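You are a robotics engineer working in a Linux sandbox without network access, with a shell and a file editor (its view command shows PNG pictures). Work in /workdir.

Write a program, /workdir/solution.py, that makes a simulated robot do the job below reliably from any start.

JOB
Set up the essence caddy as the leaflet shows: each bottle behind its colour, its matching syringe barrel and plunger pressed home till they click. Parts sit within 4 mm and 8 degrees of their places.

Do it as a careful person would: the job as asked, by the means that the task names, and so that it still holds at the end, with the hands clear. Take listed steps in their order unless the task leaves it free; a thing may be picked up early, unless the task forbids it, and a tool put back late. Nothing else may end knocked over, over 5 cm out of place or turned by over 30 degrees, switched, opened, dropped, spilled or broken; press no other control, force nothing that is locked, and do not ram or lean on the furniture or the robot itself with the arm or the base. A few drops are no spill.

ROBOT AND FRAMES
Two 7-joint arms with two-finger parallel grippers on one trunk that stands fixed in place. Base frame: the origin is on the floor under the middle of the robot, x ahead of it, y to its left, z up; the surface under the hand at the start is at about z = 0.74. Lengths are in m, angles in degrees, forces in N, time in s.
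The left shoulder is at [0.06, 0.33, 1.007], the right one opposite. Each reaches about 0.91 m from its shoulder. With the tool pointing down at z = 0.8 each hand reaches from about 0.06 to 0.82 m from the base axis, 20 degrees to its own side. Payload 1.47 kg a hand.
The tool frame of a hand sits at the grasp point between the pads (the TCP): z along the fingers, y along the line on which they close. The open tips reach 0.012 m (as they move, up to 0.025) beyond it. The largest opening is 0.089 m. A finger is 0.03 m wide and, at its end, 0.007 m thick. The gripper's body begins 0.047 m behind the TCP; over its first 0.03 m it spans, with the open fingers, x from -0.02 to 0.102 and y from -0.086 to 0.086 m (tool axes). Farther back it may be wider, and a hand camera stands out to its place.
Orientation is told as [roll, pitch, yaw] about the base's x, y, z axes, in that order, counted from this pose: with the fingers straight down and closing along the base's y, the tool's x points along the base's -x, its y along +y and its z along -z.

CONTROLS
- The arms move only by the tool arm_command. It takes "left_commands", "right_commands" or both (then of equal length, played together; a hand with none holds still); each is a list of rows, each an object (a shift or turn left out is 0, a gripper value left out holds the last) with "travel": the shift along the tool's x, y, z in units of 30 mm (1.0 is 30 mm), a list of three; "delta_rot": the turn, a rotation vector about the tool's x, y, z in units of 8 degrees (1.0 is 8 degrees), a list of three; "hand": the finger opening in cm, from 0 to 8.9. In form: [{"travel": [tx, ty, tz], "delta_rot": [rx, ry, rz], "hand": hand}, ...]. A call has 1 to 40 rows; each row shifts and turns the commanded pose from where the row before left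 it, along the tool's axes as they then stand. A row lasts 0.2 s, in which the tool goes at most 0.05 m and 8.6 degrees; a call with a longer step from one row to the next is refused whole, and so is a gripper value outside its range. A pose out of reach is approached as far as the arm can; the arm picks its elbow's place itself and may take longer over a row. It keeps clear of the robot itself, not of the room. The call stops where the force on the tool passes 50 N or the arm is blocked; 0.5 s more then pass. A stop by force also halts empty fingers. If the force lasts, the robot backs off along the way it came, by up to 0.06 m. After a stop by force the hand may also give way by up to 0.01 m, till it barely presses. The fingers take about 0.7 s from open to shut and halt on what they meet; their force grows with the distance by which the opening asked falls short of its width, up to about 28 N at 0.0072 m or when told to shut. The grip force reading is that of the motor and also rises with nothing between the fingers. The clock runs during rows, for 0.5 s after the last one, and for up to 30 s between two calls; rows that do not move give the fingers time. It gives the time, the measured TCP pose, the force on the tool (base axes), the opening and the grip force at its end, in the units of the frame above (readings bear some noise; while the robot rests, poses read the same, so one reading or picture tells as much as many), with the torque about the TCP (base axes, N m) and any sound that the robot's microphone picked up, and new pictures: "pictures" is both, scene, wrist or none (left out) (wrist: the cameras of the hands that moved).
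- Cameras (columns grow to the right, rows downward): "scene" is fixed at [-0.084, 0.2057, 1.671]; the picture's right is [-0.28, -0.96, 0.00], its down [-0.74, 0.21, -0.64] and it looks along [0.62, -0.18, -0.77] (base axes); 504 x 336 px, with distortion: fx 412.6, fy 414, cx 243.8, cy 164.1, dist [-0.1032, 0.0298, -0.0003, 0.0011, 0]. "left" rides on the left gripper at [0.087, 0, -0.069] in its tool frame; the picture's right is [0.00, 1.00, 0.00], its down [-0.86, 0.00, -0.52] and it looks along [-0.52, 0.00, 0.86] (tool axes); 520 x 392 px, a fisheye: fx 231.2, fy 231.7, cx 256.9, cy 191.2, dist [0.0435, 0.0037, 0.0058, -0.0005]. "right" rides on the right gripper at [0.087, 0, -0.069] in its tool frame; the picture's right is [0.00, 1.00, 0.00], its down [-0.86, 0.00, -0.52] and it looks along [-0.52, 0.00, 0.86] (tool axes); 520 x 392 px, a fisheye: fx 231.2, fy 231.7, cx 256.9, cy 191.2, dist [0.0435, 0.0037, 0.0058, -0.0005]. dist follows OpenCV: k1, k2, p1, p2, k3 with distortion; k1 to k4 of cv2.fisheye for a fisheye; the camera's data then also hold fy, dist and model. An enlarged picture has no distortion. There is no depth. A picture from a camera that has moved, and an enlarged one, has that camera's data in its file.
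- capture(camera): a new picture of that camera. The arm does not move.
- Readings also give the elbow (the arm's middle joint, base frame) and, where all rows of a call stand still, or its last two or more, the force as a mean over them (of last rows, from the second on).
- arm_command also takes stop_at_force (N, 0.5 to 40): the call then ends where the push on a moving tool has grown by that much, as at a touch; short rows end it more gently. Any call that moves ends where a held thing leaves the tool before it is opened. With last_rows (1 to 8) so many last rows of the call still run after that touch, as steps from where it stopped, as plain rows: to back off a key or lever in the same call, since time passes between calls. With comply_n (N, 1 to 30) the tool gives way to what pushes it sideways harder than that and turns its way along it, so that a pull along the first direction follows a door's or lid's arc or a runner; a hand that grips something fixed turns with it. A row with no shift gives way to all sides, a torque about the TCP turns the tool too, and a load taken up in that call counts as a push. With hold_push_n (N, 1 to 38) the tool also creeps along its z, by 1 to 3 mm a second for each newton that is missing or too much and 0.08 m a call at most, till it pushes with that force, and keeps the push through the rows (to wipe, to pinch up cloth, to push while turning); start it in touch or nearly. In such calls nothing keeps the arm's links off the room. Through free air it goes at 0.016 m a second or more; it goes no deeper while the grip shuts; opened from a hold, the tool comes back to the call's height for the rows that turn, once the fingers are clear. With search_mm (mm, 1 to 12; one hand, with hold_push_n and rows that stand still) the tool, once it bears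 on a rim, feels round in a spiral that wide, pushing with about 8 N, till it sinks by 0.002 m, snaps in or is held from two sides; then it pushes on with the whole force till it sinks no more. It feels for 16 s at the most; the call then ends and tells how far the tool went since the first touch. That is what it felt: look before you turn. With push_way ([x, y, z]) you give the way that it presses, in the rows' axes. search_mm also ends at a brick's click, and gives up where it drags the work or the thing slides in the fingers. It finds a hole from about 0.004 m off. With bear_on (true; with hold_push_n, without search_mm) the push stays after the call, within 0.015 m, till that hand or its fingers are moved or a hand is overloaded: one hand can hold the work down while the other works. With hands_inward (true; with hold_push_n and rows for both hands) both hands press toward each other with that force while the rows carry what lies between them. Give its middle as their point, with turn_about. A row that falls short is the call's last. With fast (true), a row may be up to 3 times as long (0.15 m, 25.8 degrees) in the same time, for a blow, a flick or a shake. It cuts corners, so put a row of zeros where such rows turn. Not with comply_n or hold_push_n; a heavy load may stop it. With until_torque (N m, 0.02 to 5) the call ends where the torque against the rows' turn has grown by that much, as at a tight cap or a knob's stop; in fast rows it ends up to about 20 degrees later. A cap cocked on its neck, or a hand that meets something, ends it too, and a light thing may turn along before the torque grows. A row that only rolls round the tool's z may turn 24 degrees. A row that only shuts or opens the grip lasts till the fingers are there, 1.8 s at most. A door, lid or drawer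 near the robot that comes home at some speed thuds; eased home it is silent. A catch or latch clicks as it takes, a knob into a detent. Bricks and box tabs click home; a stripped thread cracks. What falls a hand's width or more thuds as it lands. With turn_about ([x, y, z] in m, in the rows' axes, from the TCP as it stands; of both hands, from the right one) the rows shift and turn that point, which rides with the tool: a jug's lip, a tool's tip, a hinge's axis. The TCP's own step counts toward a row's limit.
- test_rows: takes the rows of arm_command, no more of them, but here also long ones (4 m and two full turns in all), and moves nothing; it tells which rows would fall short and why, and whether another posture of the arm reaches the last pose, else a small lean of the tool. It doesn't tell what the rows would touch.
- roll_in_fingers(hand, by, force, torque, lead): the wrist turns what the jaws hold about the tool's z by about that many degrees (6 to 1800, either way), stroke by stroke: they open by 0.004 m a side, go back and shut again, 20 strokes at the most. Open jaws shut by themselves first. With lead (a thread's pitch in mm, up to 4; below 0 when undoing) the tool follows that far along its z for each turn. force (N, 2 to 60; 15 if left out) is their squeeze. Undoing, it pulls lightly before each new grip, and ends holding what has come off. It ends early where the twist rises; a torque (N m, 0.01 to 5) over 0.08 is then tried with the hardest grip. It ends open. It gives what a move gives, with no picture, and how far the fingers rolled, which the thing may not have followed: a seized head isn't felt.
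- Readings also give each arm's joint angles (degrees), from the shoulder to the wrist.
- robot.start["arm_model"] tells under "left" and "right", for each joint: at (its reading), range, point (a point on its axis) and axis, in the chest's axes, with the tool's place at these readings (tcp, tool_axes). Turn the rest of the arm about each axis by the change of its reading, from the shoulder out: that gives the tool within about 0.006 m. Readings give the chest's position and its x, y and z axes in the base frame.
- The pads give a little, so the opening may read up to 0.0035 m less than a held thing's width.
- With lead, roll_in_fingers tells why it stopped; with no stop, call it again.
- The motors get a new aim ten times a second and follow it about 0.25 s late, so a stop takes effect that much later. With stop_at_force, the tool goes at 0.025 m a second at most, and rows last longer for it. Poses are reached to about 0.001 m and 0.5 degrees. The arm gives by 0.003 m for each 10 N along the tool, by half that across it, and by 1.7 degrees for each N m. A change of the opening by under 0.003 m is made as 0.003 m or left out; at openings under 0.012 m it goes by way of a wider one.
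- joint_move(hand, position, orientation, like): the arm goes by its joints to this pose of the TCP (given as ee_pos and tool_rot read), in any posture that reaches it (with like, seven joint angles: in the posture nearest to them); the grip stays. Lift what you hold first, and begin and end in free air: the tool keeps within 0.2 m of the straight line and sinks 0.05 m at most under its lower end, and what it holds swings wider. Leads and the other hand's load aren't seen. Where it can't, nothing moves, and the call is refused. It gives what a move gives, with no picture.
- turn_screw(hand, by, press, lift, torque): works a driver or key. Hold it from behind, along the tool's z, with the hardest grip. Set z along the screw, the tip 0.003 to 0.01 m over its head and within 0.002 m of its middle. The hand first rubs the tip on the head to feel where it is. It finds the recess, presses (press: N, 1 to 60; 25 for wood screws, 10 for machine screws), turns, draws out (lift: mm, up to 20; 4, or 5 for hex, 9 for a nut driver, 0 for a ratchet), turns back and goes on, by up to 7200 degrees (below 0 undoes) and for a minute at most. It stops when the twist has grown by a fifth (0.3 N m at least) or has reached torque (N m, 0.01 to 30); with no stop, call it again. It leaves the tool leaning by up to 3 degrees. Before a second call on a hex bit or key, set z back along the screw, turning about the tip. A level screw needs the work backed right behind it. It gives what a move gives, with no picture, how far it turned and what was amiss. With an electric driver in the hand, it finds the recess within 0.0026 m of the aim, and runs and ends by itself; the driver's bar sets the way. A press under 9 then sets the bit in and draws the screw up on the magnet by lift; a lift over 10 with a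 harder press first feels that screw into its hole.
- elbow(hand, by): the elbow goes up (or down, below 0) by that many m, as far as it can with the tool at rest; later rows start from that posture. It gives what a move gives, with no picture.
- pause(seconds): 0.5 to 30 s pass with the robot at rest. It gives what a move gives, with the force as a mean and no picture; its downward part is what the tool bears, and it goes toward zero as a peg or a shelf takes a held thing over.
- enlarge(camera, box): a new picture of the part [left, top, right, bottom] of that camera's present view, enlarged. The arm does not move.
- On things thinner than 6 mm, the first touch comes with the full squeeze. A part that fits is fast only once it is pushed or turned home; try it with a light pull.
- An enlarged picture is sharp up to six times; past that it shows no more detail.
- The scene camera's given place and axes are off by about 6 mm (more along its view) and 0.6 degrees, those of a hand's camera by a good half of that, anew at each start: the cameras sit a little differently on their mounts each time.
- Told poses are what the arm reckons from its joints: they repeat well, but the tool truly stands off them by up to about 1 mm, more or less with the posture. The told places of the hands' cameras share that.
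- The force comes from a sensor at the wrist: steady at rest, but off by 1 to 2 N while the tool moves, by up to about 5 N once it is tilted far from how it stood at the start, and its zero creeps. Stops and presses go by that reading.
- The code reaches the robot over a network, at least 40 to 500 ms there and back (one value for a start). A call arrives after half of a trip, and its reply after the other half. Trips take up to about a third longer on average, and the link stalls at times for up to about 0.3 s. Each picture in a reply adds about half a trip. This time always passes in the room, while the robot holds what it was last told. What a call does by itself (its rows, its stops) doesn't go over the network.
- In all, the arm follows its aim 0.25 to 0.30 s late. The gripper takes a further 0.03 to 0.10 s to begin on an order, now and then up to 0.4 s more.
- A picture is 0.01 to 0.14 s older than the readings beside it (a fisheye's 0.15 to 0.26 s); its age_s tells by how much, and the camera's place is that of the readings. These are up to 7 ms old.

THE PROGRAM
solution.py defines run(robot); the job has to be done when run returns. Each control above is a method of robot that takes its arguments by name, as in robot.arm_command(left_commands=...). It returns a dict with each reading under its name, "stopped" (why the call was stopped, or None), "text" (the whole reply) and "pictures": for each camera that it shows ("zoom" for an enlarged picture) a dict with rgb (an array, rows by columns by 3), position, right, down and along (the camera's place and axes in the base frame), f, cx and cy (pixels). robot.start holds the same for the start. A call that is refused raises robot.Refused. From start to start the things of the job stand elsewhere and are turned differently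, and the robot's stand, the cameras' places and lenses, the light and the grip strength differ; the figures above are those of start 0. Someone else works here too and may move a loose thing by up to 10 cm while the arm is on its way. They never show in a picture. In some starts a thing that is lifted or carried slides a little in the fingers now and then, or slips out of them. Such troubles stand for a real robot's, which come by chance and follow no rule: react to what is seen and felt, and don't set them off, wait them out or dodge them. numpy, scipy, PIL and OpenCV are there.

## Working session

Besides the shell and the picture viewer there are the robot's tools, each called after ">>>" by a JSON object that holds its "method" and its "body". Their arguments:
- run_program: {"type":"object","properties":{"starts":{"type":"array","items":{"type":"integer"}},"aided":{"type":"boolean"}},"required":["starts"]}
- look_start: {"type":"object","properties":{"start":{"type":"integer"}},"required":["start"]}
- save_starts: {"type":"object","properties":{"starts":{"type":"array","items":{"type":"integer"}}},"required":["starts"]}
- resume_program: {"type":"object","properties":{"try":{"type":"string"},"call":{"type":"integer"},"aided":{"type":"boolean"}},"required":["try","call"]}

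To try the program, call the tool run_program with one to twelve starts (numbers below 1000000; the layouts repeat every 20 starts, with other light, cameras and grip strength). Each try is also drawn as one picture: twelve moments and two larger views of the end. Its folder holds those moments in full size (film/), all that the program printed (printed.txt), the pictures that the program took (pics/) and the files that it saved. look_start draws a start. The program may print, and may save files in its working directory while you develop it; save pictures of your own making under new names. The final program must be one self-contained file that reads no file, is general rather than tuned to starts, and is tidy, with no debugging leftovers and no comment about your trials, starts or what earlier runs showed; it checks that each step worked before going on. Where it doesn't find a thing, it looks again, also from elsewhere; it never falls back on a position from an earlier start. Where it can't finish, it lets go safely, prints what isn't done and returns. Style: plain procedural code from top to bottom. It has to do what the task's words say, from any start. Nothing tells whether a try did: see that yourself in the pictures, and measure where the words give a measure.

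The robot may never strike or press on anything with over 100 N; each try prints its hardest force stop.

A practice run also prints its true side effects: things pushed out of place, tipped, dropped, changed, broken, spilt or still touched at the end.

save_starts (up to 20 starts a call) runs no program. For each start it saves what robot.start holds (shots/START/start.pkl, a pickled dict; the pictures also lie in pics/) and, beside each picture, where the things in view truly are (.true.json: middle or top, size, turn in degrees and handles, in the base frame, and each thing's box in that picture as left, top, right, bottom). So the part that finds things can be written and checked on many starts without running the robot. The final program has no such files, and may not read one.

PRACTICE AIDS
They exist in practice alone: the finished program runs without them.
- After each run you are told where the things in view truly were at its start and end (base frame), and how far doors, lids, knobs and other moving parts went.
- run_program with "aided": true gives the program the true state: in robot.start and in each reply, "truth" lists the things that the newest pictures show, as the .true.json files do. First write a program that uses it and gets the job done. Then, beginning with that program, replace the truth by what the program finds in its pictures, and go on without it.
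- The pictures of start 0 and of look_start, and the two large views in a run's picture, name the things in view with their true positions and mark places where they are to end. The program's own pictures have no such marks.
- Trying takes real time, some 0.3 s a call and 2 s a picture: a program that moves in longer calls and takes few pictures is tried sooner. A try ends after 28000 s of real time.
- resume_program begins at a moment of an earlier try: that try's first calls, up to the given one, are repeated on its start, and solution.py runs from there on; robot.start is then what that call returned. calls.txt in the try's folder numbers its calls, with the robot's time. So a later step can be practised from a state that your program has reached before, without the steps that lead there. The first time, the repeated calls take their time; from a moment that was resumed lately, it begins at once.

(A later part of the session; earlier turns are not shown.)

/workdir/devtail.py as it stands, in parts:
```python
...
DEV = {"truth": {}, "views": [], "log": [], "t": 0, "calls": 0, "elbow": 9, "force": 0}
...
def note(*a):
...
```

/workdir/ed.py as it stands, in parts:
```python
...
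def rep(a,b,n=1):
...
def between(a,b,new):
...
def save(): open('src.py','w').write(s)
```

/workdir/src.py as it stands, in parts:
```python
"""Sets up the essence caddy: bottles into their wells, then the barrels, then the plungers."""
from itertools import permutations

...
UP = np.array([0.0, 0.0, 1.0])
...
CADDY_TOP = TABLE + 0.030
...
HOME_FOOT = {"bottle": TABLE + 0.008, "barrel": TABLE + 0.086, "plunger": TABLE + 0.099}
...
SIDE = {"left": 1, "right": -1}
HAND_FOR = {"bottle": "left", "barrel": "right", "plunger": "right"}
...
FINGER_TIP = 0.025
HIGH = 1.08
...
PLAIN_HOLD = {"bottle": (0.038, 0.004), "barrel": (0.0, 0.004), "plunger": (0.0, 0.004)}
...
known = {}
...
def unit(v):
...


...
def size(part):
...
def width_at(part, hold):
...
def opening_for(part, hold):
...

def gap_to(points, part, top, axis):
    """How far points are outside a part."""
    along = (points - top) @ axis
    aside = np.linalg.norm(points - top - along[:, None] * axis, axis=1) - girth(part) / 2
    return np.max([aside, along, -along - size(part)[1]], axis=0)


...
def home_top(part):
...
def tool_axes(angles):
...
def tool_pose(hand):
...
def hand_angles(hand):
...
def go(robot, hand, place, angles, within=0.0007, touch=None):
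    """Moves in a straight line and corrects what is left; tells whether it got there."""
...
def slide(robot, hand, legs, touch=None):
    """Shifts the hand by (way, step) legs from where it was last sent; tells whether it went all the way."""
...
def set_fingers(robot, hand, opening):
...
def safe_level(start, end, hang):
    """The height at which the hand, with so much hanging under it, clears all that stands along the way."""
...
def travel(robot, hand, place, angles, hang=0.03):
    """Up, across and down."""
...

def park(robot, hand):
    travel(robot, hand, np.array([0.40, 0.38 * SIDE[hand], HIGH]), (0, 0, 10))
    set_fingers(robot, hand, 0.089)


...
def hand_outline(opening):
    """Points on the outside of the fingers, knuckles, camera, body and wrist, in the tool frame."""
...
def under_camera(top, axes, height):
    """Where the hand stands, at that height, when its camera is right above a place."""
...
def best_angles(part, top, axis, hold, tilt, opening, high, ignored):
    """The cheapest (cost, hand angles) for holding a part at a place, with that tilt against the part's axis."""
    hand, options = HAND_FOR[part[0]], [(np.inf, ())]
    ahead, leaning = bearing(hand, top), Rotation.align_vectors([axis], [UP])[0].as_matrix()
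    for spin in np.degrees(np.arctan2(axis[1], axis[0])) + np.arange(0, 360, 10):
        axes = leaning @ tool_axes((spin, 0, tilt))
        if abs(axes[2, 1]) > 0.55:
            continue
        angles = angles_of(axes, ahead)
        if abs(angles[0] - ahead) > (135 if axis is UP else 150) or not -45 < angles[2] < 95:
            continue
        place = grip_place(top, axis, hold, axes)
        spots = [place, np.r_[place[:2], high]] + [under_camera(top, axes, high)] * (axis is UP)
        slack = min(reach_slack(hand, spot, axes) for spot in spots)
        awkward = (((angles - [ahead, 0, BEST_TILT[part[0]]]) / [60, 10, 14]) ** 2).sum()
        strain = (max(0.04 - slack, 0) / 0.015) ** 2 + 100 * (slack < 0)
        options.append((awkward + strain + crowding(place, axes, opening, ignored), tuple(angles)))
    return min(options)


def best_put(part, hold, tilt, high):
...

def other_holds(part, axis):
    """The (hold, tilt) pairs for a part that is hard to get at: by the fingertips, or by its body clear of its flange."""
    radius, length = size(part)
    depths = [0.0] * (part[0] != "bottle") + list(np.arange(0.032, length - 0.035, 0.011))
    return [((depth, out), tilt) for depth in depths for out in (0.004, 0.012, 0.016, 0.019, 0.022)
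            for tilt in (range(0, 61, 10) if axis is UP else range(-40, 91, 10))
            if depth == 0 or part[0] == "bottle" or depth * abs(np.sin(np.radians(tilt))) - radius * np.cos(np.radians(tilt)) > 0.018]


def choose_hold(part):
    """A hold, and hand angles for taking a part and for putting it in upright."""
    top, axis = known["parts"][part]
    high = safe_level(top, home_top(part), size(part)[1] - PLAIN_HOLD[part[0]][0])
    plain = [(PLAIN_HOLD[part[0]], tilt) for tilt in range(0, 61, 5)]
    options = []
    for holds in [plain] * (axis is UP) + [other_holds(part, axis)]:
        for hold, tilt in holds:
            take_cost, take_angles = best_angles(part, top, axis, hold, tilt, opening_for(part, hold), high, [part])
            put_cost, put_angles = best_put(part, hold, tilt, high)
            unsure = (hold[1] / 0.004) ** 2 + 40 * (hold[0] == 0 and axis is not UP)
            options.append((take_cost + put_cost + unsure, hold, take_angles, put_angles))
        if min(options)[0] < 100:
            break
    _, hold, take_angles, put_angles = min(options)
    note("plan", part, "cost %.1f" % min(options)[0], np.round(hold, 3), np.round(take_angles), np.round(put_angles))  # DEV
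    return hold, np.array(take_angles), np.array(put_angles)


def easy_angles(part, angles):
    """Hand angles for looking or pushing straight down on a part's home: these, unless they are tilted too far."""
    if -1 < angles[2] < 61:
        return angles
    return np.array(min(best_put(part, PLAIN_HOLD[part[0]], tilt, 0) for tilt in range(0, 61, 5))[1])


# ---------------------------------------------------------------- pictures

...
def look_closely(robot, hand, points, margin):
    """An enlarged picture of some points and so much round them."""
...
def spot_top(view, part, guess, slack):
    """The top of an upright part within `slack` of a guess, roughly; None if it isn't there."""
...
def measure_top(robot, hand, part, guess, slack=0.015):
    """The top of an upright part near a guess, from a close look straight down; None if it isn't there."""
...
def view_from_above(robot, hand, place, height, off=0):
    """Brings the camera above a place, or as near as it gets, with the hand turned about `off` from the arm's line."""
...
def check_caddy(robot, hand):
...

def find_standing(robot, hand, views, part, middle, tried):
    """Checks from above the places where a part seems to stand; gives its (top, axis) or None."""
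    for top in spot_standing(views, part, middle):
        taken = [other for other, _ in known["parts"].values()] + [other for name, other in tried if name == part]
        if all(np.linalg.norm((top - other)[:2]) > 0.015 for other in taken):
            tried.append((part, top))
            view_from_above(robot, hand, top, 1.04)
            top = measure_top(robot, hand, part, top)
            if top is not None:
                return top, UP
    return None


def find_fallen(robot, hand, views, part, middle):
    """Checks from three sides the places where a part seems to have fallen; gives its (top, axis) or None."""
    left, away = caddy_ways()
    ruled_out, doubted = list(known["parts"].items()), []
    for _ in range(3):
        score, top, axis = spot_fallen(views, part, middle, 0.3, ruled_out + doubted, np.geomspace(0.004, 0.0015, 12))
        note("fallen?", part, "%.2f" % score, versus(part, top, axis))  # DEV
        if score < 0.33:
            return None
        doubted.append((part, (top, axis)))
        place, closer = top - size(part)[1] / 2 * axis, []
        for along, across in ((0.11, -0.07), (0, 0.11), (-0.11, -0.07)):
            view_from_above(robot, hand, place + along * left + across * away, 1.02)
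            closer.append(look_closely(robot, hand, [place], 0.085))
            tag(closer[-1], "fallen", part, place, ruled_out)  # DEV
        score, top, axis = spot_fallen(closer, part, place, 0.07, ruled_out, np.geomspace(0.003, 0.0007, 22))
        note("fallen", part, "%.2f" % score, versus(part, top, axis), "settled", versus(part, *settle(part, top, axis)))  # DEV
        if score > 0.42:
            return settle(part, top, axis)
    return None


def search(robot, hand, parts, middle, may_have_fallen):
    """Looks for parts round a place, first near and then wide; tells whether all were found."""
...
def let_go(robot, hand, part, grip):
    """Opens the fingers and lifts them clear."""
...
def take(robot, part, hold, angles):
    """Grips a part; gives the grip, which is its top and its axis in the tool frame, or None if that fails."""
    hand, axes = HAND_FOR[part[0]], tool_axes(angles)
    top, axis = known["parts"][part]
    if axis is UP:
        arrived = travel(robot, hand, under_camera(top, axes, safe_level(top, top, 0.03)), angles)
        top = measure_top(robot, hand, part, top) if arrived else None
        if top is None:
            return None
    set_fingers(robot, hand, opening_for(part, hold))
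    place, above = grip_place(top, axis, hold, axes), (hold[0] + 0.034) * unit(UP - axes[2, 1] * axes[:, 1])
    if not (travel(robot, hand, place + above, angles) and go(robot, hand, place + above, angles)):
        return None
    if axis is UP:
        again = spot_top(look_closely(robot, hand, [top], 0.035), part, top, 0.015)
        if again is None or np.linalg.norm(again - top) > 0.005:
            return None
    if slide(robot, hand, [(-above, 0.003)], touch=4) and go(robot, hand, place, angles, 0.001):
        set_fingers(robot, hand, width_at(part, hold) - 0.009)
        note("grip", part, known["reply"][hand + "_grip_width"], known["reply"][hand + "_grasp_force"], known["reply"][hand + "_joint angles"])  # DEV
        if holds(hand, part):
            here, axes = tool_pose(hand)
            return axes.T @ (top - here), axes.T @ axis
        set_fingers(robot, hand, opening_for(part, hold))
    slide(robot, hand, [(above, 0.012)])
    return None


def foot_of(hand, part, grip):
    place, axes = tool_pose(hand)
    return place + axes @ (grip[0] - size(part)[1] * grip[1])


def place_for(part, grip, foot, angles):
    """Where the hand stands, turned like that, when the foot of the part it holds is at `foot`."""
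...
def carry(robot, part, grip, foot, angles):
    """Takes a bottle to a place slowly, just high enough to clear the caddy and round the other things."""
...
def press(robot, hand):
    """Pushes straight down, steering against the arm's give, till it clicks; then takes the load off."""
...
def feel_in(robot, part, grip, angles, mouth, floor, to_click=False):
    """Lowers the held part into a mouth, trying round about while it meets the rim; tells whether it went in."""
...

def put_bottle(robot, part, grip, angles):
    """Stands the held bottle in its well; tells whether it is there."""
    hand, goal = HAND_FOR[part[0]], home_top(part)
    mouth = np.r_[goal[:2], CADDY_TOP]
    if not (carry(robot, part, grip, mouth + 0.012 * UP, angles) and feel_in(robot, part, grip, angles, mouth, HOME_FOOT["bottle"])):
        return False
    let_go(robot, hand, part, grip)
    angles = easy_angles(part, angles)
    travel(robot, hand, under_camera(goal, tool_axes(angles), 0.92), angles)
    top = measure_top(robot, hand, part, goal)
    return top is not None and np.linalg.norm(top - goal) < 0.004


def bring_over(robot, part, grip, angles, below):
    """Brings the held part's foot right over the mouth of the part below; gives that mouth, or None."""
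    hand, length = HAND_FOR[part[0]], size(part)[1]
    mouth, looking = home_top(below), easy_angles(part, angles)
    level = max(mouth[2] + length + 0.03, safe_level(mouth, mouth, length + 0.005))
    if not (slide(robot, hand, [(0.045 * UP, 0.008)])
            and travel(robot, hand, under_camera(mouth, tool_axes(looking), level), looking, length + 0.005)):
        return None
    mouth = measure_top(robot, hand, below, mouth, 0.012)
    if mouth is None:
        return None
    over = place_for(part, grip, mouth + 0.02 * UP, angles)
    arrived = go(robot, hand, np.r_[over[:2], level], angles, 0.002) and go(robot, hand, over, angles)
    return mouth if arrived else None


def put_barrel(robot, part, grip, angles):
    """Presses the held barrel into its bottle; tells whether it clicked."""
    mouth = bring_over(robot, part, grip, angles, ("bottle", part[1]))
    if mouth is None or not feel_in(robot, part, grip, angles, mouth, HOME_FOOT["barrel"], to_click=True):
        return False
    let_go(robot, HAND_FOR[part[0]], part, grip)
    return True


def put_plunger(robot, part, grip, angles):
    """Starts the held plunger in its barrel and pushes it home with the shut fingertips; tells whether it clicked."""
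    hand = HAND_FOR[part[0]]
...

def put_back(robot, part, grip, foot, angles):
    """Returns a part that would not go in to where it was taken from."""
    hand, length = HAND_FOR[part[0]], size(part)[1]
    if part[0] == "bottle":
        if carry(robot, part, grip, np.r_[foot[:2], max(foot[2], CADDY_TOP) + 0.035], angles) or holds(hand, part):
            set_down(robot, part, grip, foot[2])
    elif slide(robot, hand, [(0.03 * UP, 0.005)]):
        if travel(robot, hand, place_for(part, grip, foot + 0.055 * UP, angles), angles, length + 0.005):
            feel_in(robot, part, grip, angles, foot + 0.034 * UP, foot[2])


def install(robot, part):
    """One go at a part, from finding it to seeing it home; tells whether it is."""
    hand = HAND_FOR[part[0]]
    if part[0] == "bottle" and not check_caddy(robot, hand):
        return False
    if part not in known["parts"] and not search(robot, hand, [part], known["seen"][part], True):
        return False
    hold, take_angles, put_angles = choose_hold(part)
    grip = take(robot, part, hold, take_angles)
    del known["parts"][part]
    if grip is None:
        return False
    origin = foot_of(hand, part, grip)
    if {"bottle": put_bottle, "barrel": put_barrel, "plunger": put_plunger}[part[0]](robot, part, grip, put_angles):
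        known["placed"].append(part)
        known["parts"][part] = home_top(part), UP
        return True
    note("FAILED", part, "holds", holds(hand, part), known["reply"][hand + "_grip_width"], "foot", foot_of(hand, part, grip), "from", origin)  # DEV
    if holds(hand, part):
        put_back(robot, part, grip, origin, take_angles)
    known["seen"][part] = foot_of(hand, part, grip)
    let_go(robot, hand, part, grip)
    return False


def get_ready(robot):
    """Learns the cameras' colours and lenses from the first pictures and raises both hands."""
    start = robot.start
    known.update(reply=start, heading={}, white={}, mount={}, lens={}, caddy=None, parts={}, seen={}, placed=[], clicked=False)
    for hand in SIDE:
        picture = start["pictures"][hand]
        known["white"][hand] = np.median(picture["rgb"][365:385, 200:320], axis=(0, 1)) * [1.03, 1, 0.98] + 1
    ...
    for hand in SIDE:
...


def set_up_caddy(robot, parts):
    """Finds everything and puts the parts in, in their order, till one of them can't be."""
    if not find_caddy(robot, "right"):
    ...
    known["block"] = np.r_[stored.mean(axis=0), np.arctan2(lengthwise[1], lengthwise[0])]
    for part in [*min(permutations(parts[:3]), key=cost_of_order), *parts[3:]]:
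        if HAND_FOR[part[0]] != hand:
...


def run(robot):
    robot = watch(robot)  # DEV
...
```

View /workdir/a.png

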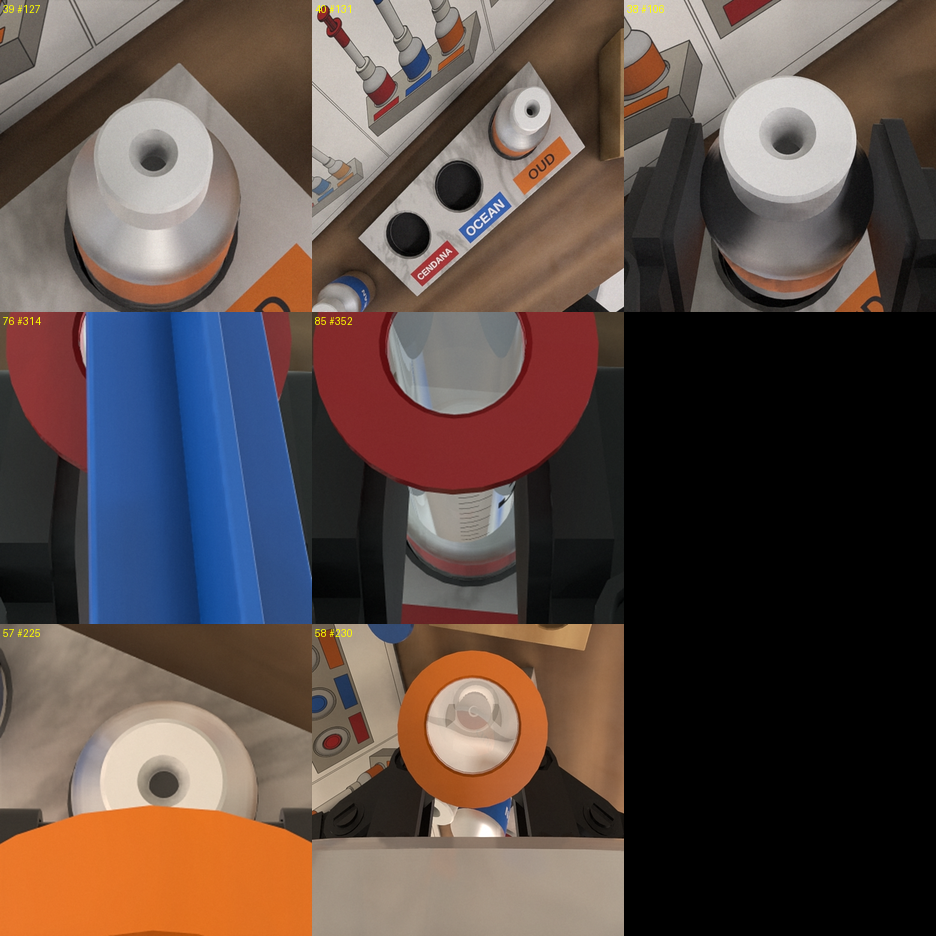

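```bash
cd /workdir && cp src.py src_v3a.py && cat ed.py && cat > e.py <<'EOF'
exec(open('ed.py').read())
rep('''def gap_to(points''', '''def upright(axis):
    return axis[2] > 0.999


def part_under(part):
    return {"barrel": "bottle", "plunger": "barrel"}.get(part[0]), part[1]


def gap_to(points''')
rep('''def park(robot, hand):
    travel(robot, hand, np.array([0.40, 0.38 * SIDE[hand], HIGH]), (0, 0, 10))
    set_fingers(robot, hand, 0.089)
''', '''def wrist_flipped(hand):
    return known["reply"][hand + "_joint angles"][5] < 0


def park(robot, hand):
    """Takes the hand aside and opens it, with the arm in its usual posture."""
    place = np.array([0.40, 0.38 * SIDE[hand], HIGH])
    travel(robot, hand, place, (0, 0, 10))
    set_fingers(robot, hand, 0.089)
    if wrist_flipped(hand):
        with suppress(robot.Refused):
            known["reply"] = robot.joint_move(hand=hand, position=place.tolist(), orientation=[0, 10, 180], like=[0, 0, 0, 130, 0, 45, 0])
            known["heading"][hand] = 0
            note("unflipped", hand_angles(hand), known["reply"][hand + "_joint angles"])  # DEV
''')
rep('from itertools import permutations', 'from contextlib import suppress\nfrom itertools import permutations')
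rep('(135 if axis is UP else 150)', '(135 if upright(axis) else 150)')
rep('[under_camera(top, axes, high)] * (axis is UP)', '([under_camera(top, axes, high)] if upright(axis) else [])')
between('def other_holds(', '# ---------------------------------------------------------------- pictures', '''def other_holds(part, axis):
    """The (hold, tilt) pairs for a part that is hard to get at, with its top clear of the palm and its flange of the pads."""
    radius, length = size(part)
    depths = [0.0] * (part[0] != "bottle") + list(np.arange(0.032, length - 0.035, 0.011))
    pairs = []
    for tilt in range(0, 61, 10) if upright(axis) else range(-40, 91, 10):
        sin, cos = abs(np.sin(np.radians(tilt))), np.cos(np.radians(tilt))
        pairs += [((depth, out), tilt) for depth in depths for out in (0.004, 0.012, 0.016, 0.019, 0.022)
                  if depth * cos + radius * sin - out < 0.042
                  and (depth == 0 or part[0] == "bottle" or depth * sin - radius * cos > 0.018)]
    return pairs


def choose_hold(part):
    """A hold, and hand angles for taking a part and for putting it in upright; one that was tried before costs more."""
    top, axis = known["parts"][part]
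    high = safe_level(top, home_top(part), size(part)[1] - PLAIN_HOLD[part[0]][0])
    plain = [(PLAIN_HOLD[part[0]], tilt) for tilt in range(0, 61, 5) if upright(axis)]
    options = []
    for holds in (plain, other_holds(part, axis)):
        for hold, tilt in holds:
            take_cost, take_angles = best_angles(part, top, axis, hold, tilt, opening_for(part, hold), high, [part])
            put_cost, put_angles = best_put(part, hold, tilt, high)
            unsure = (hold[1] / 0.004) ** 2 + 40 * (hold[0] == 0 and not upright(axis)) + 10 * known["tried"].count((part, hold, tilt))
            options.append((take_cost + put_cost + unsure, hold, tilt, take_angles, put_angles))
        if options and min(options)[0] < 100:
            break
    _, hold, tilt, take_angles, put_angles = min(options)
    known["tried"].append((part, hold, tilt))
    note("plan", part, "cost %.1f" % min(options)[0], np.round(hold, 3), np.round(take_angles), np.round(put_angles))  # DEV
    return hold, np.array(take_angles), np.array(put_angles)


''')
rep('if score > 0.42:', 'if score > 0.45:')
rep('''def find_standing(''', '''def at_home(robot, part):
    """Tells whether a part's top shows right over its place in the caddy."""
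    hand, goal = HAND_FOR[part[0]], home_top(part)
    view_from_above(robot, hand, goal, goal[2] + 0.09)
    top = spot_top(look_closely(robot, hand, [goal], 0.035), part, goal, 0.015)
    return top is not None and np.linalg.norm(top - goal) < 0.004


def find_standing(''')
rep('''    if axis is UP:
        arrived''', '''    if upright(axis):
        arrived''')
between('''    if axis is UP:
        again''', '''def foot_of(''', '''    if upright(axis):
        again = spot_top(look_closely(robot, hand, [top], 0.035), part, top, 0.015)
        if again is None or np.linalg.norm(again - top) > 0.005:
            return None
    if not (slide(robot, hand, [(-above, 0.003)], touch=4) and go(robot, hand, place, angles, 0.001)):
        slide(robot, hand, [(0.002 * unit(above), 0.002)])
    if np.linalg.norm(tool_pose(hand)[0] - place) < 0.005:
        set_fingers(robot, hand, width_at(part, hold) - 0.009)
        note("grip", part, known["reply"][hand + "_grip_width"], known["reply"][hand + "_grasp_force"], known["reply"][hand + "_joint angles"])  # DEV
        if holds(hand, part):
            here, axes = tool_pose(hand)
            return axes.T @ (top - here), axes.T @ axis
        set_fingers(robot, hand, opening_for(part, hold))
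    slide(robot, hand, [(above, 0.012)])
    return None


''')
between('def put_bottle(', 'def put_back(', '''def put_bottle(robot, part, grip, angles):
    """Stands the held bottle in its well; tells whether it is there."""
    mouth = np.r_[home_top(part)[:2], CADDY_TOP]
    if not (carry(robot, part, grip, mouth + 0.012 * UP, angles) and feel_in(robot, part, grip, angles, mouth, HOME_FOOT["bottle"])):
        return False
    let_go(robot, HAND_FOR[part[0]], part, grip)
    return at_home(robot, part)


def bring_over(robot, part, grip, angles):
    """Brings the held part over the mouth that it goes into, measured anew unless the part hides it; gives that mouth, or None."""
    hand, length = HAND_FOR[part[0]], size(part)[1]
    mouth = home_top(part_under(part))
    level = max(mouth[2] + length + 0.03, safe_level(mouth, mouth, length + 0.005))
    if not (slide(robot, hand, [(0.045 * UP, 0.008)])
            and travel(robot, hand, under_camera(mouth, tool_axes(angles), level), angles, length + 0.005)):
        return None
    if np.linalg.norm(grip[0]) < 0.025 and -1 < angles[2] < 61:
        mouth = measure_top(robot, hand, part_under(part), mouth, 0.012)
        if mouth is None:
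            return None
    over = place_for(part, grip, mouth + 0.02 * UP, angles)
    arrived = go(robot, hand, np.r_[over[:2], level], angles, 0.002) and go(robot, hand, over, angles)
    return mouth if arrived else None


def put_barrel(robot, part, grip, angles):
    """Presses the held barrel into its bottle; tells whether it clicked."""
    mouth = bring_over(robot, part, grip, angles)
    if mouth is None or not feel_in(robot, part, grip, angles, mouth, HOME_FOOT["barrel"], to_click=True):
        return False
    let_go(robot, HAND_FOR[part[0]], part, grip)
    return True


def push_home(robot, part, top):
    """Pushes down with the shut fingertips on a part whose top is at that place or under it; tells whether it clicked."""
    hand = HAND_FOR[part[0]]
    angles = min(best_put(part, PLAIN_HOLD[part[0]], tilt, 0) for tilt in range(0, 61, 5))[1]
    place = top + 0.002 * UP - tool_axes(angles) @ [-0.013, 0, FINGER_TIP]
    set_fingers(robot, hand, 0)
    if not (travel(robot, hand, place + 0.02 * UP, angles) and go(robot, hand, place, angles)):
        return False
    known["clicked"] = False
    slide(robot, hand, [((home_top(part)[2] + 0.005 - top[2]) * UP, 0.002)], touch=4)
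    clicked = press(robot, hand)
    note("  clicked", clicked, "top off by %.4f" % (tool_pose(hand)[0][2] - place[2] + top[2] + 0.002 - home_top(part)[2]))  # DEV
    slide(robot, hand, [(0.03 * UP, 0.01)])
    return clicked


def put_plunger(robot, part, grip, angles):
    """Starts the held plunger in its barrel and pushes it home; tells whether it clicked."""
    hand = HAND_FOR[part[0]]
    mouth = bring_over(robot, part, grip, angles)
    if mouth is None:
        return False
    fingers = (hand_outline(0)[:30] @ tool_axes(angles)[2]).min() + place_for(part, grip, np.zeros(3), angles)[2]
    if not feel_in(robot, part, grip, angles, mouth, max(HOME_FOOT["plunger"] + 0.017, mouth[2] + 0.007 - fingers)):
        return False
    top = np.r_[mouth[:2], foot_of(hand, part, grip)[2] + size(part)[1]]
    let_go(robot, hand, part, grip)
    return push_home(robot, part, top)


''')
between('def install(', 'def get_ready(', '''def install(robot, part):
    """One go at a part, from finding it to seeing it home; tells whether it is."""
    hand, lost = HAND_FOR[part[0]], part not in known["parts"]
    if wrist_flipped(hand):
        park(robot, hand)
    if (lost or part[0] == "bottle") and not check_caddy(robot, hand):
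        return False
    if lost and at_home(robot, part):
        return part[0] == "bottle" or push_home(robot, part, home_top(part) + 0.03 * UP)
    if lost and not search(robot, hand, [part], known["seen"][part], True):
        return False
    hold, take_angles, put_angles = choose_hold(part)
    grip = take(robot, part, hold, take_angles)
    del known["parts"][part]
    if grip is None:
        return False
    origin = foot_of(hand, part, grip)
    if {"bottle": put_bottle, "barrel": put_barrel, "plunger": put_plunger}[part[0]](robot, part, grip, put_angles):
        return True
    note("FAILED", part, "holds", holds(hand, part), known["reply"][hand + "_grip_width"], "foot", foot_of(hand, part, grip), "from", origin)  # DEV
    if holds(hand, part):
        put_back(robot, part, grip, origin, take_angles)
    known["seen"][part] = foot_of(hand, part, grip)
    let_go(robot, hand, part, grip)
    return False


''')
rep('placed=[], clicked=False', 'placed=[], tried=[], clicked=False')
rep('''in their order, till one of them can't be."""''', '''in their order; what won't go in gets a second turn at the end."""''')
between('''    for part in [*min(permutations''', 'def run(robot)', '''    for part in 2 * [*min(permutations(parts[:3]), key=cost_of_order), *parts[3:]]:
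        if part in known["placed"] or (part[0] != "bottle" and part_under(part) not in known["placed"]):
            continue
        if HAND_FOR[part[0]] != hand:
            park(robot, hand)
            hand = HAND_FOR[part[0]]
        if any(install(robot, part) for _ in range(4)):
            known["placed"].append(part)
            known["parts"][part] = home_top(part), UP


''')
save()
EOF
python3 e.py && grep -n "is UP\|is not UP\|easy_angles" src.py; python3 - <<'EOF'
import numpy as np
from scipy.spatial.transform import Rotation
ax=Rotation.from_euler("ZXY",[0,0,-10],degrees=True).as_matrix()*[1,-1,-1]
print(Rotation.from_matrix(ax*[-1,1,-1]).as_euler("xyz",degrees=True))
EOF
cat t_p.py | head -40
```

```text
s=open('src.py').read()
def rep(a,b,n=1):
    global s
    assert s.count(a)>=1,a
    s=s.replace(a,b) if n==0 else s.replace(a,b,n)
def between(a,b,new):
    global s
    i=s.index(a); j=s.index(b,i) if b else len(s)
    s=s[:i]+new+s[j:]
def save(): open('src.py','w').write(s)
[  0.  10. 180.]
from off import *
import itertools,time
L=pickle.load(open('layouts.pkl','rb'))
def layout(T):
    c,_,y=T['marble essence caddy']; S.known.update(caddy=np.r_[c[:2],np.radians(y)],parts={},placed=[],seen={})
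    b,_,y=T['syringe block']; S.known['block']=np.r_[b[:2],np.radians(y)]
    P=[(k,c) for k in S.HAND_FOR for c in S.COLOURS]
    for p in P:
        t=T.get(p[1]+' '+S.TRUE_NAME[p[0]])
        if t: S.known['seen'][p]=t[0]+[0,0,S.size(p)[1]/2]; S.known['parts'][p]=(S.known['seen'][p],S.UP)
    return P
if __name__=='__main__':
  for s,T in L.items():
    P=layout(T); o=''; t0=time.time()
    for p in [*min(itertools.permutations(P[:3]),key=S.cost_of_order),*P[3:]]:
        if p not in S.known['parts']: continue
        S.DEV['log'].clear(); h,a,b=S.choose_hold(p); cost=S.DEV['log'][0].split('cost ')[1].split()[0]
        o+='|%s t%.0f %.0f>%.0f%s'%(cost.split('.')[0],a[2],a[0],b[0],'' if h==S.PLAIN_HOLD[p[0]] else str(h))
        S.known['placed'].append(p); S.known['parts'][p]=(S.home_top(p),S.UP)
    print(s,o,'%.0fs'%(time.time()-t0))
```

```bash
cd /workdir && cat src.py devtail.py drops.py > solution.py && python3 -c "import ast;ast.parse(open('solution.py').read())" && sed -i "s/placed=\[\],seen={})/placed=[],seen={},tried=[])/" t_p.py && timeout 300 python3 t_p.py | head -8
```

```text
0 |19 t25 -10>-40|7 t5 -20>10|5 t-0 -10>10|4 t20 120>30|4 t15 -10>30|1 t20 10>30|3 t20 30>30|1 t15 40>30|1 t20 20>30 7s
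1 |9 t-0 60>-60|5 t-0 -60>-60|9 t-0 -80>-60|3 t20 110>30|6 t10 -30>50|1 t15 -20>50|1 t15 60>30|1 t15 30>50|1 t15 -10>50 7s
2 |6 t-0 -60>-60|7 t-0 -80>-60|4 t-0 40>-50|3 t10 -30>40|6 t10 -40>50|1 t10 -20>60|1 t15 70>40|1 t10 60>50|1 t15 0>60 7s
3 |5 t5 10>-80|5 t0 0>-90|8 t-0 50>30|4 t20 140>50|7 t10 90>50|2 t15 0>50|4 t15 70>50|2 t20 0>50|3 t15 50>50 7s
4 |5 t-0 -70>-30|4 t-0 -10>-70|5 t-0 -20>-70|4 t20 -20>50|6 t15 -10>40|3 t20 -20>40|5 t15 60>50|5 t15 50>40|5 t15 20>40 7s
5 |4 t-0 -10>-70|5 t-0 -20>-70|4 t0 0>-80|4 t15 0>40|4 t15 0>40|1 t15 20>50|1 t20 40>40|3 t10 30>40|1 t15 40>50 7s
6 |7 t-0 60>-60|5 t-0 -60>-60|6 t-0 10>-60|3 t20 120>40|9 t15 160>50|4 t10 130>50|2 t15 100>40|1 t15 70>50|2 t10 80>50 7s
7 |4 t-0 40>-60|8 t-0 -20>-60|5 t-0 -80>-50|6 t20 100>40|7 t15 -60>60|4 t15 -70>50|1 t15 -20>40|2 t15 -40>50|1 t15 -20>50 7s
```

>>> {"method": "run_program", "body": {"starts": [61,62,68,63,65,66], "aided": true}}

```text
start 61: the program ran to its end; ended at 1480 s after 932 calls; force stops 1, the hardest at 54 N; side effects: none; picture: runs/025_start61/film.png
truly, at the start (base frame, m): marble essence caddy middle [0.437, 0.013, 0.755], turned -88.0 degrees; red essence bottle middle [0.305, 0.227, 0.784], turned -82.0 degrees; blue essence bottle middle [0.441, 0.185, 0.784], turned -57.0 degrees; orange essence bottle middle [0.322, 0.311, 0.784], turned 136.0 degrees; red syringe barrel middle [0.355, -0.186, 0.782], turned -119.0 degrees; red syringe plunger middle [0.401, -0.211, 0.785], turned -119.0 degrees; blue syringe barrel middle [0.333, -0.226, 0.79], turned -119.0 degrees; blue syringe plunger middle [0.423, -0.171, 0.793], turned -119.0 degrees; orange syringe barrel middle [0.378, -0.145, 0.796], turned -119.0 degrees;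 orange syringe plunger middle [0.378, -0.251, 0.799], turned -119.0 degrees; syringe block middle [0.378, -0.198, 0.76], turned -119.0 degrees; essence caddy leaflet middle [0.607, -0.019, 0.873], turned -91.0 degrees; light switch rocker middle [0.735, 0.05, 1.193], turned to 7.0 degrees (shut -7.0, open 7.0)
truly, at the end (base frame, m): marble essence caddy middle [0.437, 0.013, 0.755], turned -88.0 degrees; red essence bottle middle [0.447, 0.085, 0.792], turned -63.0 degrees; blue essence bottle middle [0.447, 0.014, 0.792], turned -56.0 degrees; orange essence bottle middle [0.449, -0.058, 0.792], turned 137.0 degrees; red syringe barrel middle [0.446, 0.085, 0.862], turned -40.0 degrees; red syringe plunger middle [0.441, 0.055, 0.809], turned -61.0 degrees; blue syringe barrel middle [0.448, 0.013, 0.87], turned -27.0 degrees; blue syringe plunger middle [0.497, -0.112, 0.749], turned 165.0 degrees; orange syringe barrel middle [0.449, -0.058, 0.876], turned 53.0 degrees; orange syringe plunger middle [0.449, -0.058, 0.892], turned -151.0 degrees; white spray pump middle [0.455, 0.53, 0.802], turned -90.0 degrees; pump block middle [0.455, 0.53, 0.786], turned -90.0 degrees; scrap tray middle [0.345, 0.48, 0.752], turned -90.0 degrees; syringe block middle [0.378, -0.198, 0.76], turned -119.0 degrees; perfume flacon middle [0.44, 0.67, 0.787], turned -90.0 degrees; perfume flacon leaflet middle [0.61, 0.67, 0.873], turned -90.0 degrees
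truly, parts that move: light switch rocker turns from -7 (shut) to 7 (open) degrees: 7 at the start, 7 to 7 on the way, 7 at the end
Not done: blue plunger, red plunger

start 62: the program ran to its end; ended at 3137 s after 1643 calls; force stops 5, the hardest at 68 N; side effects: none; picture: runs/025_start62/film.png
truly, at the start (base frame, m): marble essence caddy middle [0.364, 0.038, 0.755], turned -84.0 degrees; red essence bottle middle [0.307, 0.219, 0.784], turned 157.0 degrees; blue essence bottle middle [0.383, 0.204, 0.784], turned 70.0 degrees; orange essence bottle middle [0.443, 0.398, 0.784], turned 90.0 degrees; red syringe barrel middle [0.345, -0.185, 0.782], turned -88.0 degrees; red syringe plunger middle [0.397, -0.183, 0.785], turned -88.0 degrees; blue syringe barrel middle [0.347, -0.231, 0.79], turned -88.0 degrees; blue syringe plunger middle [0.395, -0.137, 0.793], turned -88.0 degrees; orange syringe barrel middle [0.343, -0.139, 0.796], turned -88.0 degrees; orange syringe plunger middle [0.399, -0.229, 0.799], turned -88.0 degrees; essence caddy leaflet middle [0.561, 0.06, 0.873], turned -90.0 degrees; light switch rocker middle [0.685, 0.1, 1.193], turned to 7.0 degrees (shut -7.0, open 7.0); syringe block middle [0.371, -0.184, 0.76], turned -88.0 degrees
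truly, at the end (base frame, m): marble essence caddy middle [0.369, 0.04, 0.755], turned -83.0 degrees; red essence bottle middle [0.371, 0.112, 0.792], turned 178.0 degrees; blue essence bottle middle [0.379, 0.042, 0.792], turned 80.0 degrees; orange essence bottle middle [0.389, -0.029, 0.792], turned -11.0 degrees; red syringe barrel middle [0.371, 0.113, 0.862], turned -51.0 degrees; red syringe plunger middle [0.38, -0.001, 0.809], turned -44.0 degrees; blue syringe barrel middle [0.379, 0.041, 0.87], turned 13.0 degrees; blue syringe plunger middle [0.379, 0.041, 0.886], turned -87.0 degrees; orange syringe barrel middle [0.389, -0.03, 0.876], turned 78.0 degrees; orange syringe plunger middle [0.426, -0.078, 0.759], turned 142.0 degrees; white spray pump middle [0.405, 0.58, 0.802], turned -90.0 degrees; pump block middle [0.405, 0.58, 0.786], turned -90.0 degrees; syringe block middle [0.37, -0.186, 0.76], turned -87.0 degrees; scrap tray middle [0.295, 0.53, 0.752], turned -90.0 degrees; essence caddy leaflet middle [0.561, 0.06, 0.873], turned -90.0 degrees
truly, parts that move: light switch rocker turns from -7 (shut) to 7 (open) degrees: 7 at the start, 7 to 7 on the way, 7 at the end
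Not done: orange plunger, red plunger

start 68: the program ran to its end; ended at 1546 s after 745 calls; force stops 1, the hardest at 52 N; side effects: none; picture: runs/025_start68/film.png
truly, at the start (base frame, m): marble essence caddy middle [0.549, 0.05, 0.755], turned -83.0 degrees; red essence bottle middle [0.527, 0.296, 0.784], turned -63.0 degrees; blue essence bottle middle [0.527, 0.216, 0.784], turned -101.0 degrees; orange essence bottle middle [0.517, 0.391, 0.784], turned -59.0 degrees; red syringe barrel middle [0.496, -0.169, 0.782], turned -100.0 degrees; red syringe plunger middle [0.548, -0.178, 0.785], turned -100.0 degrees; blue syringe barrel middle [0.489, -0.214, 0.79], turned -100.0 degrees; blue syringe plunger middle [0.555, -0.132, 0.793], turned -100.0 degrees; orange syringe barrel middle [0.504, -0.124, 0.796], turned -100.0 degrees; orange syringe plunger middle [0.54, -0.223, 0.799], turned -100.0 degrees; syringe block middle [0.522, -0.173, 0.76], turned -100.0 degrees; essence caddy leaflet middle [0.743, 0.071, 0.873], turned -92.0 degrees
truly, at the end (base frame, m): marble essence caddy middle [0.549, 0.05, 0.755], turned -83.0 degrees; red essence bottle middle [0.552, 0.123, 0.792], turned -58.0 degrees; blue essence bottle middle [0.615, 0.218, 0.762], turned 44.0 degrees; orange essence bottle middle [0.616, 0.472, 0.762], turned -117.0 degrees; red syringe barrel middle [0.552, 0.123, 0.862], turned -89.0 degrees; red syringe plunger middle [0.552, 0.123, 0.878], turned -176.0 degrees; blue syringe barrel middle [0.56, 0.274, 0.762], turned 44.0 degrees; blue syringe plunger middle [0.613, -0.024, 0.749], turned 21.0 degrees; orange syringe barrel middle [0.504, -0.124, 0.796], turned -100.0 degrees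; orange syringe plunger middle [0.54, -0.223, 0.799], turned -100.0 degrees; scrap tray middle [0.495, 0.53, 0.752], turned -90.0 degrees; white spray pump middle [0.605, 0.581, 0.802], turned -89.0 degrees; syringe block middle [0.522, -0.173, 0.76], turned -100.0 degrees; pump block middle [0.606, 0.581, 0.786], turned -89.0 degrees
Not done: orange bottle, orange barrel, orange plunger, blue plunger

start 63: the program ran to its end; ended at 1772 s after 876 calls; force stops 0; side effects: essence barrel orange on the floor; picture: runs/025_start63/film.png
truly, at the start (base frame, m): marble essence caddy middle [0.389, 0.107, 0.755], turned -117.0 degrees; red essence bottle middle [0.326, 0.293, 0.784], turned -80.0 degrees; blue essence bottle middle [0.398, 0.292, 0.784], turned -106.0 degrees; orange essence bottle middle [0.465, 0.396, 0.784], turned 117.0 degrees; red syringe barrel middle [0.31, -0.112, 0.782], turned -82.0 degrees; red syringe plunger middle [0.362, -0.105, 0.785], turned -82.0 degrees; blue syringe barrel middle [0.316, -0.158, 0.79], turned -82.0 degrees; blue syringe plunger middle [0.356, -0.06, 0.793], turned -82.0 degrees; orange syringe barrel middle [0.304, -0.067, 0.796], turned -82.0 degrees; orange syringe plunger middle [0.368, -0.151, 0.799], turned -82.0 degrees; essence caddy leaflet middle [0.612, 0.089, 0.873], turned -89.0 degrees; syringe block middle [0.336, -0.109, 0.76], turned -82.0 degrees; white spray pump middle [0.455, 0.63, 0.802], turned -90.0 degrees
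truly, at the end (base frame, m): marble essence caddy middle [0.389, 0.107, 0.755], turned -117.0 degrees; red essence bottle middle [0.433, 0.165, 0.792], turned 57.0 degrees; blue essence bottle middle [0.4, 0.102, 0.792], turned 135.0 degrees; orange essence bottle middle [0.367, 0.038, 0.792], turned 27.0 degrees; red syringe barrel middle [0.332, -0.002, 0.749], turned 71.0 degrees; red syringe plunger middle [0.362, -0.105, 0.785], turned -82.0 degrees; blue syringe barrel middle [0.4, 0.102, 0.87], turned -124.0 degrees; blue syringe plunger middle [0.4, 0.102, 0.886], turned -98.0 degrees; orange syringe barrel middle [0.261, 0.066, 0.013], turned 11.0 degrees; orange syringe plunger middle [0.368, -0.151, 0.799], turned -82.0 degrees; pump block middle [0.455, 0.63, 0.786], turned -90.0 degrees; scrap tray middle [0.345, 0.58, 0.752], turned -90.0 degrees; syringe block middle [0.336, -0.109, 0.76], turned -82.0 degrees; essence caddy leaflet middle [0.612, 0.089, 0.873], turned -89.0 degrees
Not done: orange barrel, red barrel, orange plunger, red plunger

start 65: the program ran to its end; ended at 1553 s after 872 calls; force stops 0; side effects: essence plunger blue on the floor; picture: runs/025_start65/film.png
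truly, at the start (base frame, m): marble essence caddy middle [0.462, 0.045, 0.755], turned -98.0 degrees; red essence bottle middle [0.394, 0.256, 0.784], turned -72.0 degrees; blue essence bottle middle [0.465, 0.226, 0.784], turned -75.0 degrees; orange essence bottle middle [0.436, 0.35, 0.784], turned 53.0 degrees; red syringe barrel middle [0.415, -0.161, 0.782], turned -86.0 degrees; red syringe plunger middle [0.467, -0.157, 0.785], turned -86.0 degrees; blue syringe barrel middle [0.418, -0.207, 0.79], turned -86.0 degrees; blue syringe plunger middle [0.463, -0.111, 0.793], turned -86.0 degrees; orange syringe barrel middle [0.412, -0.115, 0.796], turned -86.0 degrees; orange syringe plunger middle [0.47, -0.203, 0.799], turned -86.0 degrees; essence caddy leaflet middle [0.645, 0.017, 0.873], turned -88.0 degrees; syringe block middle [0.441, -0.159, 0.76], turned -86.0 degrees; light switch rocker middle [0.785, 0.1, 1.193], turned to 7.0 degrees (shut -7.0, open 7.0)
truly, at the end (base frame, m): marble essence caddy middle [0.462, 0.045, 0.755], turned -98.0 degrees; red essence bottle middle [0.483, 0.114, 0.792], turned -121.0 degrees; blue essence bottle middle [0.474, 0.044, 0.792], turned -120.0 degrees; orange essence bottle middle [0.463, -0.027, 0.792], turned -82.0 degrees; red syringe barrel middle [0.531, 0.047, 0.749], turned 167.0 degrees; red syringe plunger middle [0.467, -0.157, 0.785], turned -86.0 degrees; blue syringe barrel middle [0.473, 0.044, 0.873], turned -88.0 degrees; blue syringe plunger middle [-0.01, -0.4, 0.009], turned 159.0 degrees; orange syringe barrel middle [0.463, -0.027, 0.876], turned -14.0 degrees; orange syringe plunger middle [0.463, -0.027, 0.892], turned -142.0 degrees; white spray pump middle [0.505, 0.58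, 0.802], turned -90.0 degrees; scrap tray middle [0.395, 0.53, 0.752], turned -90.0 degrees; pump block middle [0.505, 0.58, 0.786], turned -90.0 degrees; syringe block middle [0.441, -0.159, 0.76], turned -86.0 degrees
truly, parts that move: light switch rocker turns from -7 (shut) to 7 (open) degrees: 7 at the start, 7 to 7 on the way, 7 at the end
Not done: red barrel, blue plunger, red plunger

start 66: the program ran to its end; ended at 1231 s after 708 calls; force stops 6, the hardest at 68 N; side effects: none; picture: runs/025_start66/film.png
truly, at the start (base frame, m): marble essence caddy middle [0.376, 0.038, 0.755], turned -86.0 degrees; red essence bottle middle [0.246, 0.117, 0.784], turned 150.0 degrees; blue essence bottle middle [0.377, 0.212, 0.784], turned -37.0 degrees; orange essence bottle middle [0.333, 0.308, 0.784], turned -82.0 degrees; red syringe barrel middle [0.278, -0.17, 0.782], turned -101.0 degrees; red syringe plunger middle [0.329, -0.18, 0.785], turned -101.0 degrees; blue syringe barrel middle [0.269, -0.215, 0.79], turned -101.0 degrees; blue syringe plunger middle [0.338, -0.135, 0.793], turned -101.0 degrees; orange syringe barrel middle [0.287, -0.125, 0.796], turned -101.0 degrees; orange syringe plunger middle [0.32, -0.225, 0.799], turned -101.0 degrees; essence caddy leaflet middle [0.557, 0.045, 0.873], turned -91.0 degrees; syringe block middle [0.304, -0.175, 0.76], turned -101.0 degrees
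truly, at the end (base frame, m): marble essence caddy middle [0.376, 0.038, 0.755], turned -86.0 degrees; red essence bottle middle [0.382, 0.111, 0.792], turned 80.0 degrees; blue essence bottle middle [0.387, 0.038, 0.792], turned 120.0 degrees; orange essence bottle middle [0.393, -0.032, 0.792], turned 159.0 degrees; red syringe barrel middle [0.382, 0.111, 0.862], turned 179.0 degrees; red syringe plunger middle [0.398, -0.062, 0.775], turned -74.0 degrees; blue syringe barrel middle [0.387, 0.038, 0.87], turned -105.0 degrees; blue syringe plunger middle [0.387, 0.038, 0.886], turned -115.0 degrees; orange syringe barrel middle [0.393, -0.032, 0.876], turned 161.0 degrees; orange syringe plunger middle [0.393, -0.032, 0.892], turned -109.0 degrees; white spray pump middle [0.405, 0.58, 0.802], turned -90.0 degrees; pump block middle [0.405, 0.58, 0.786], turned -90.0 degrees; scrap tray middle [0.295, 0.53, 0.752], turned -90.0 degrees; syringe block middle [0.304, -0.175, 0.76], turned -101.0 degrees
Not done: red plunger
```

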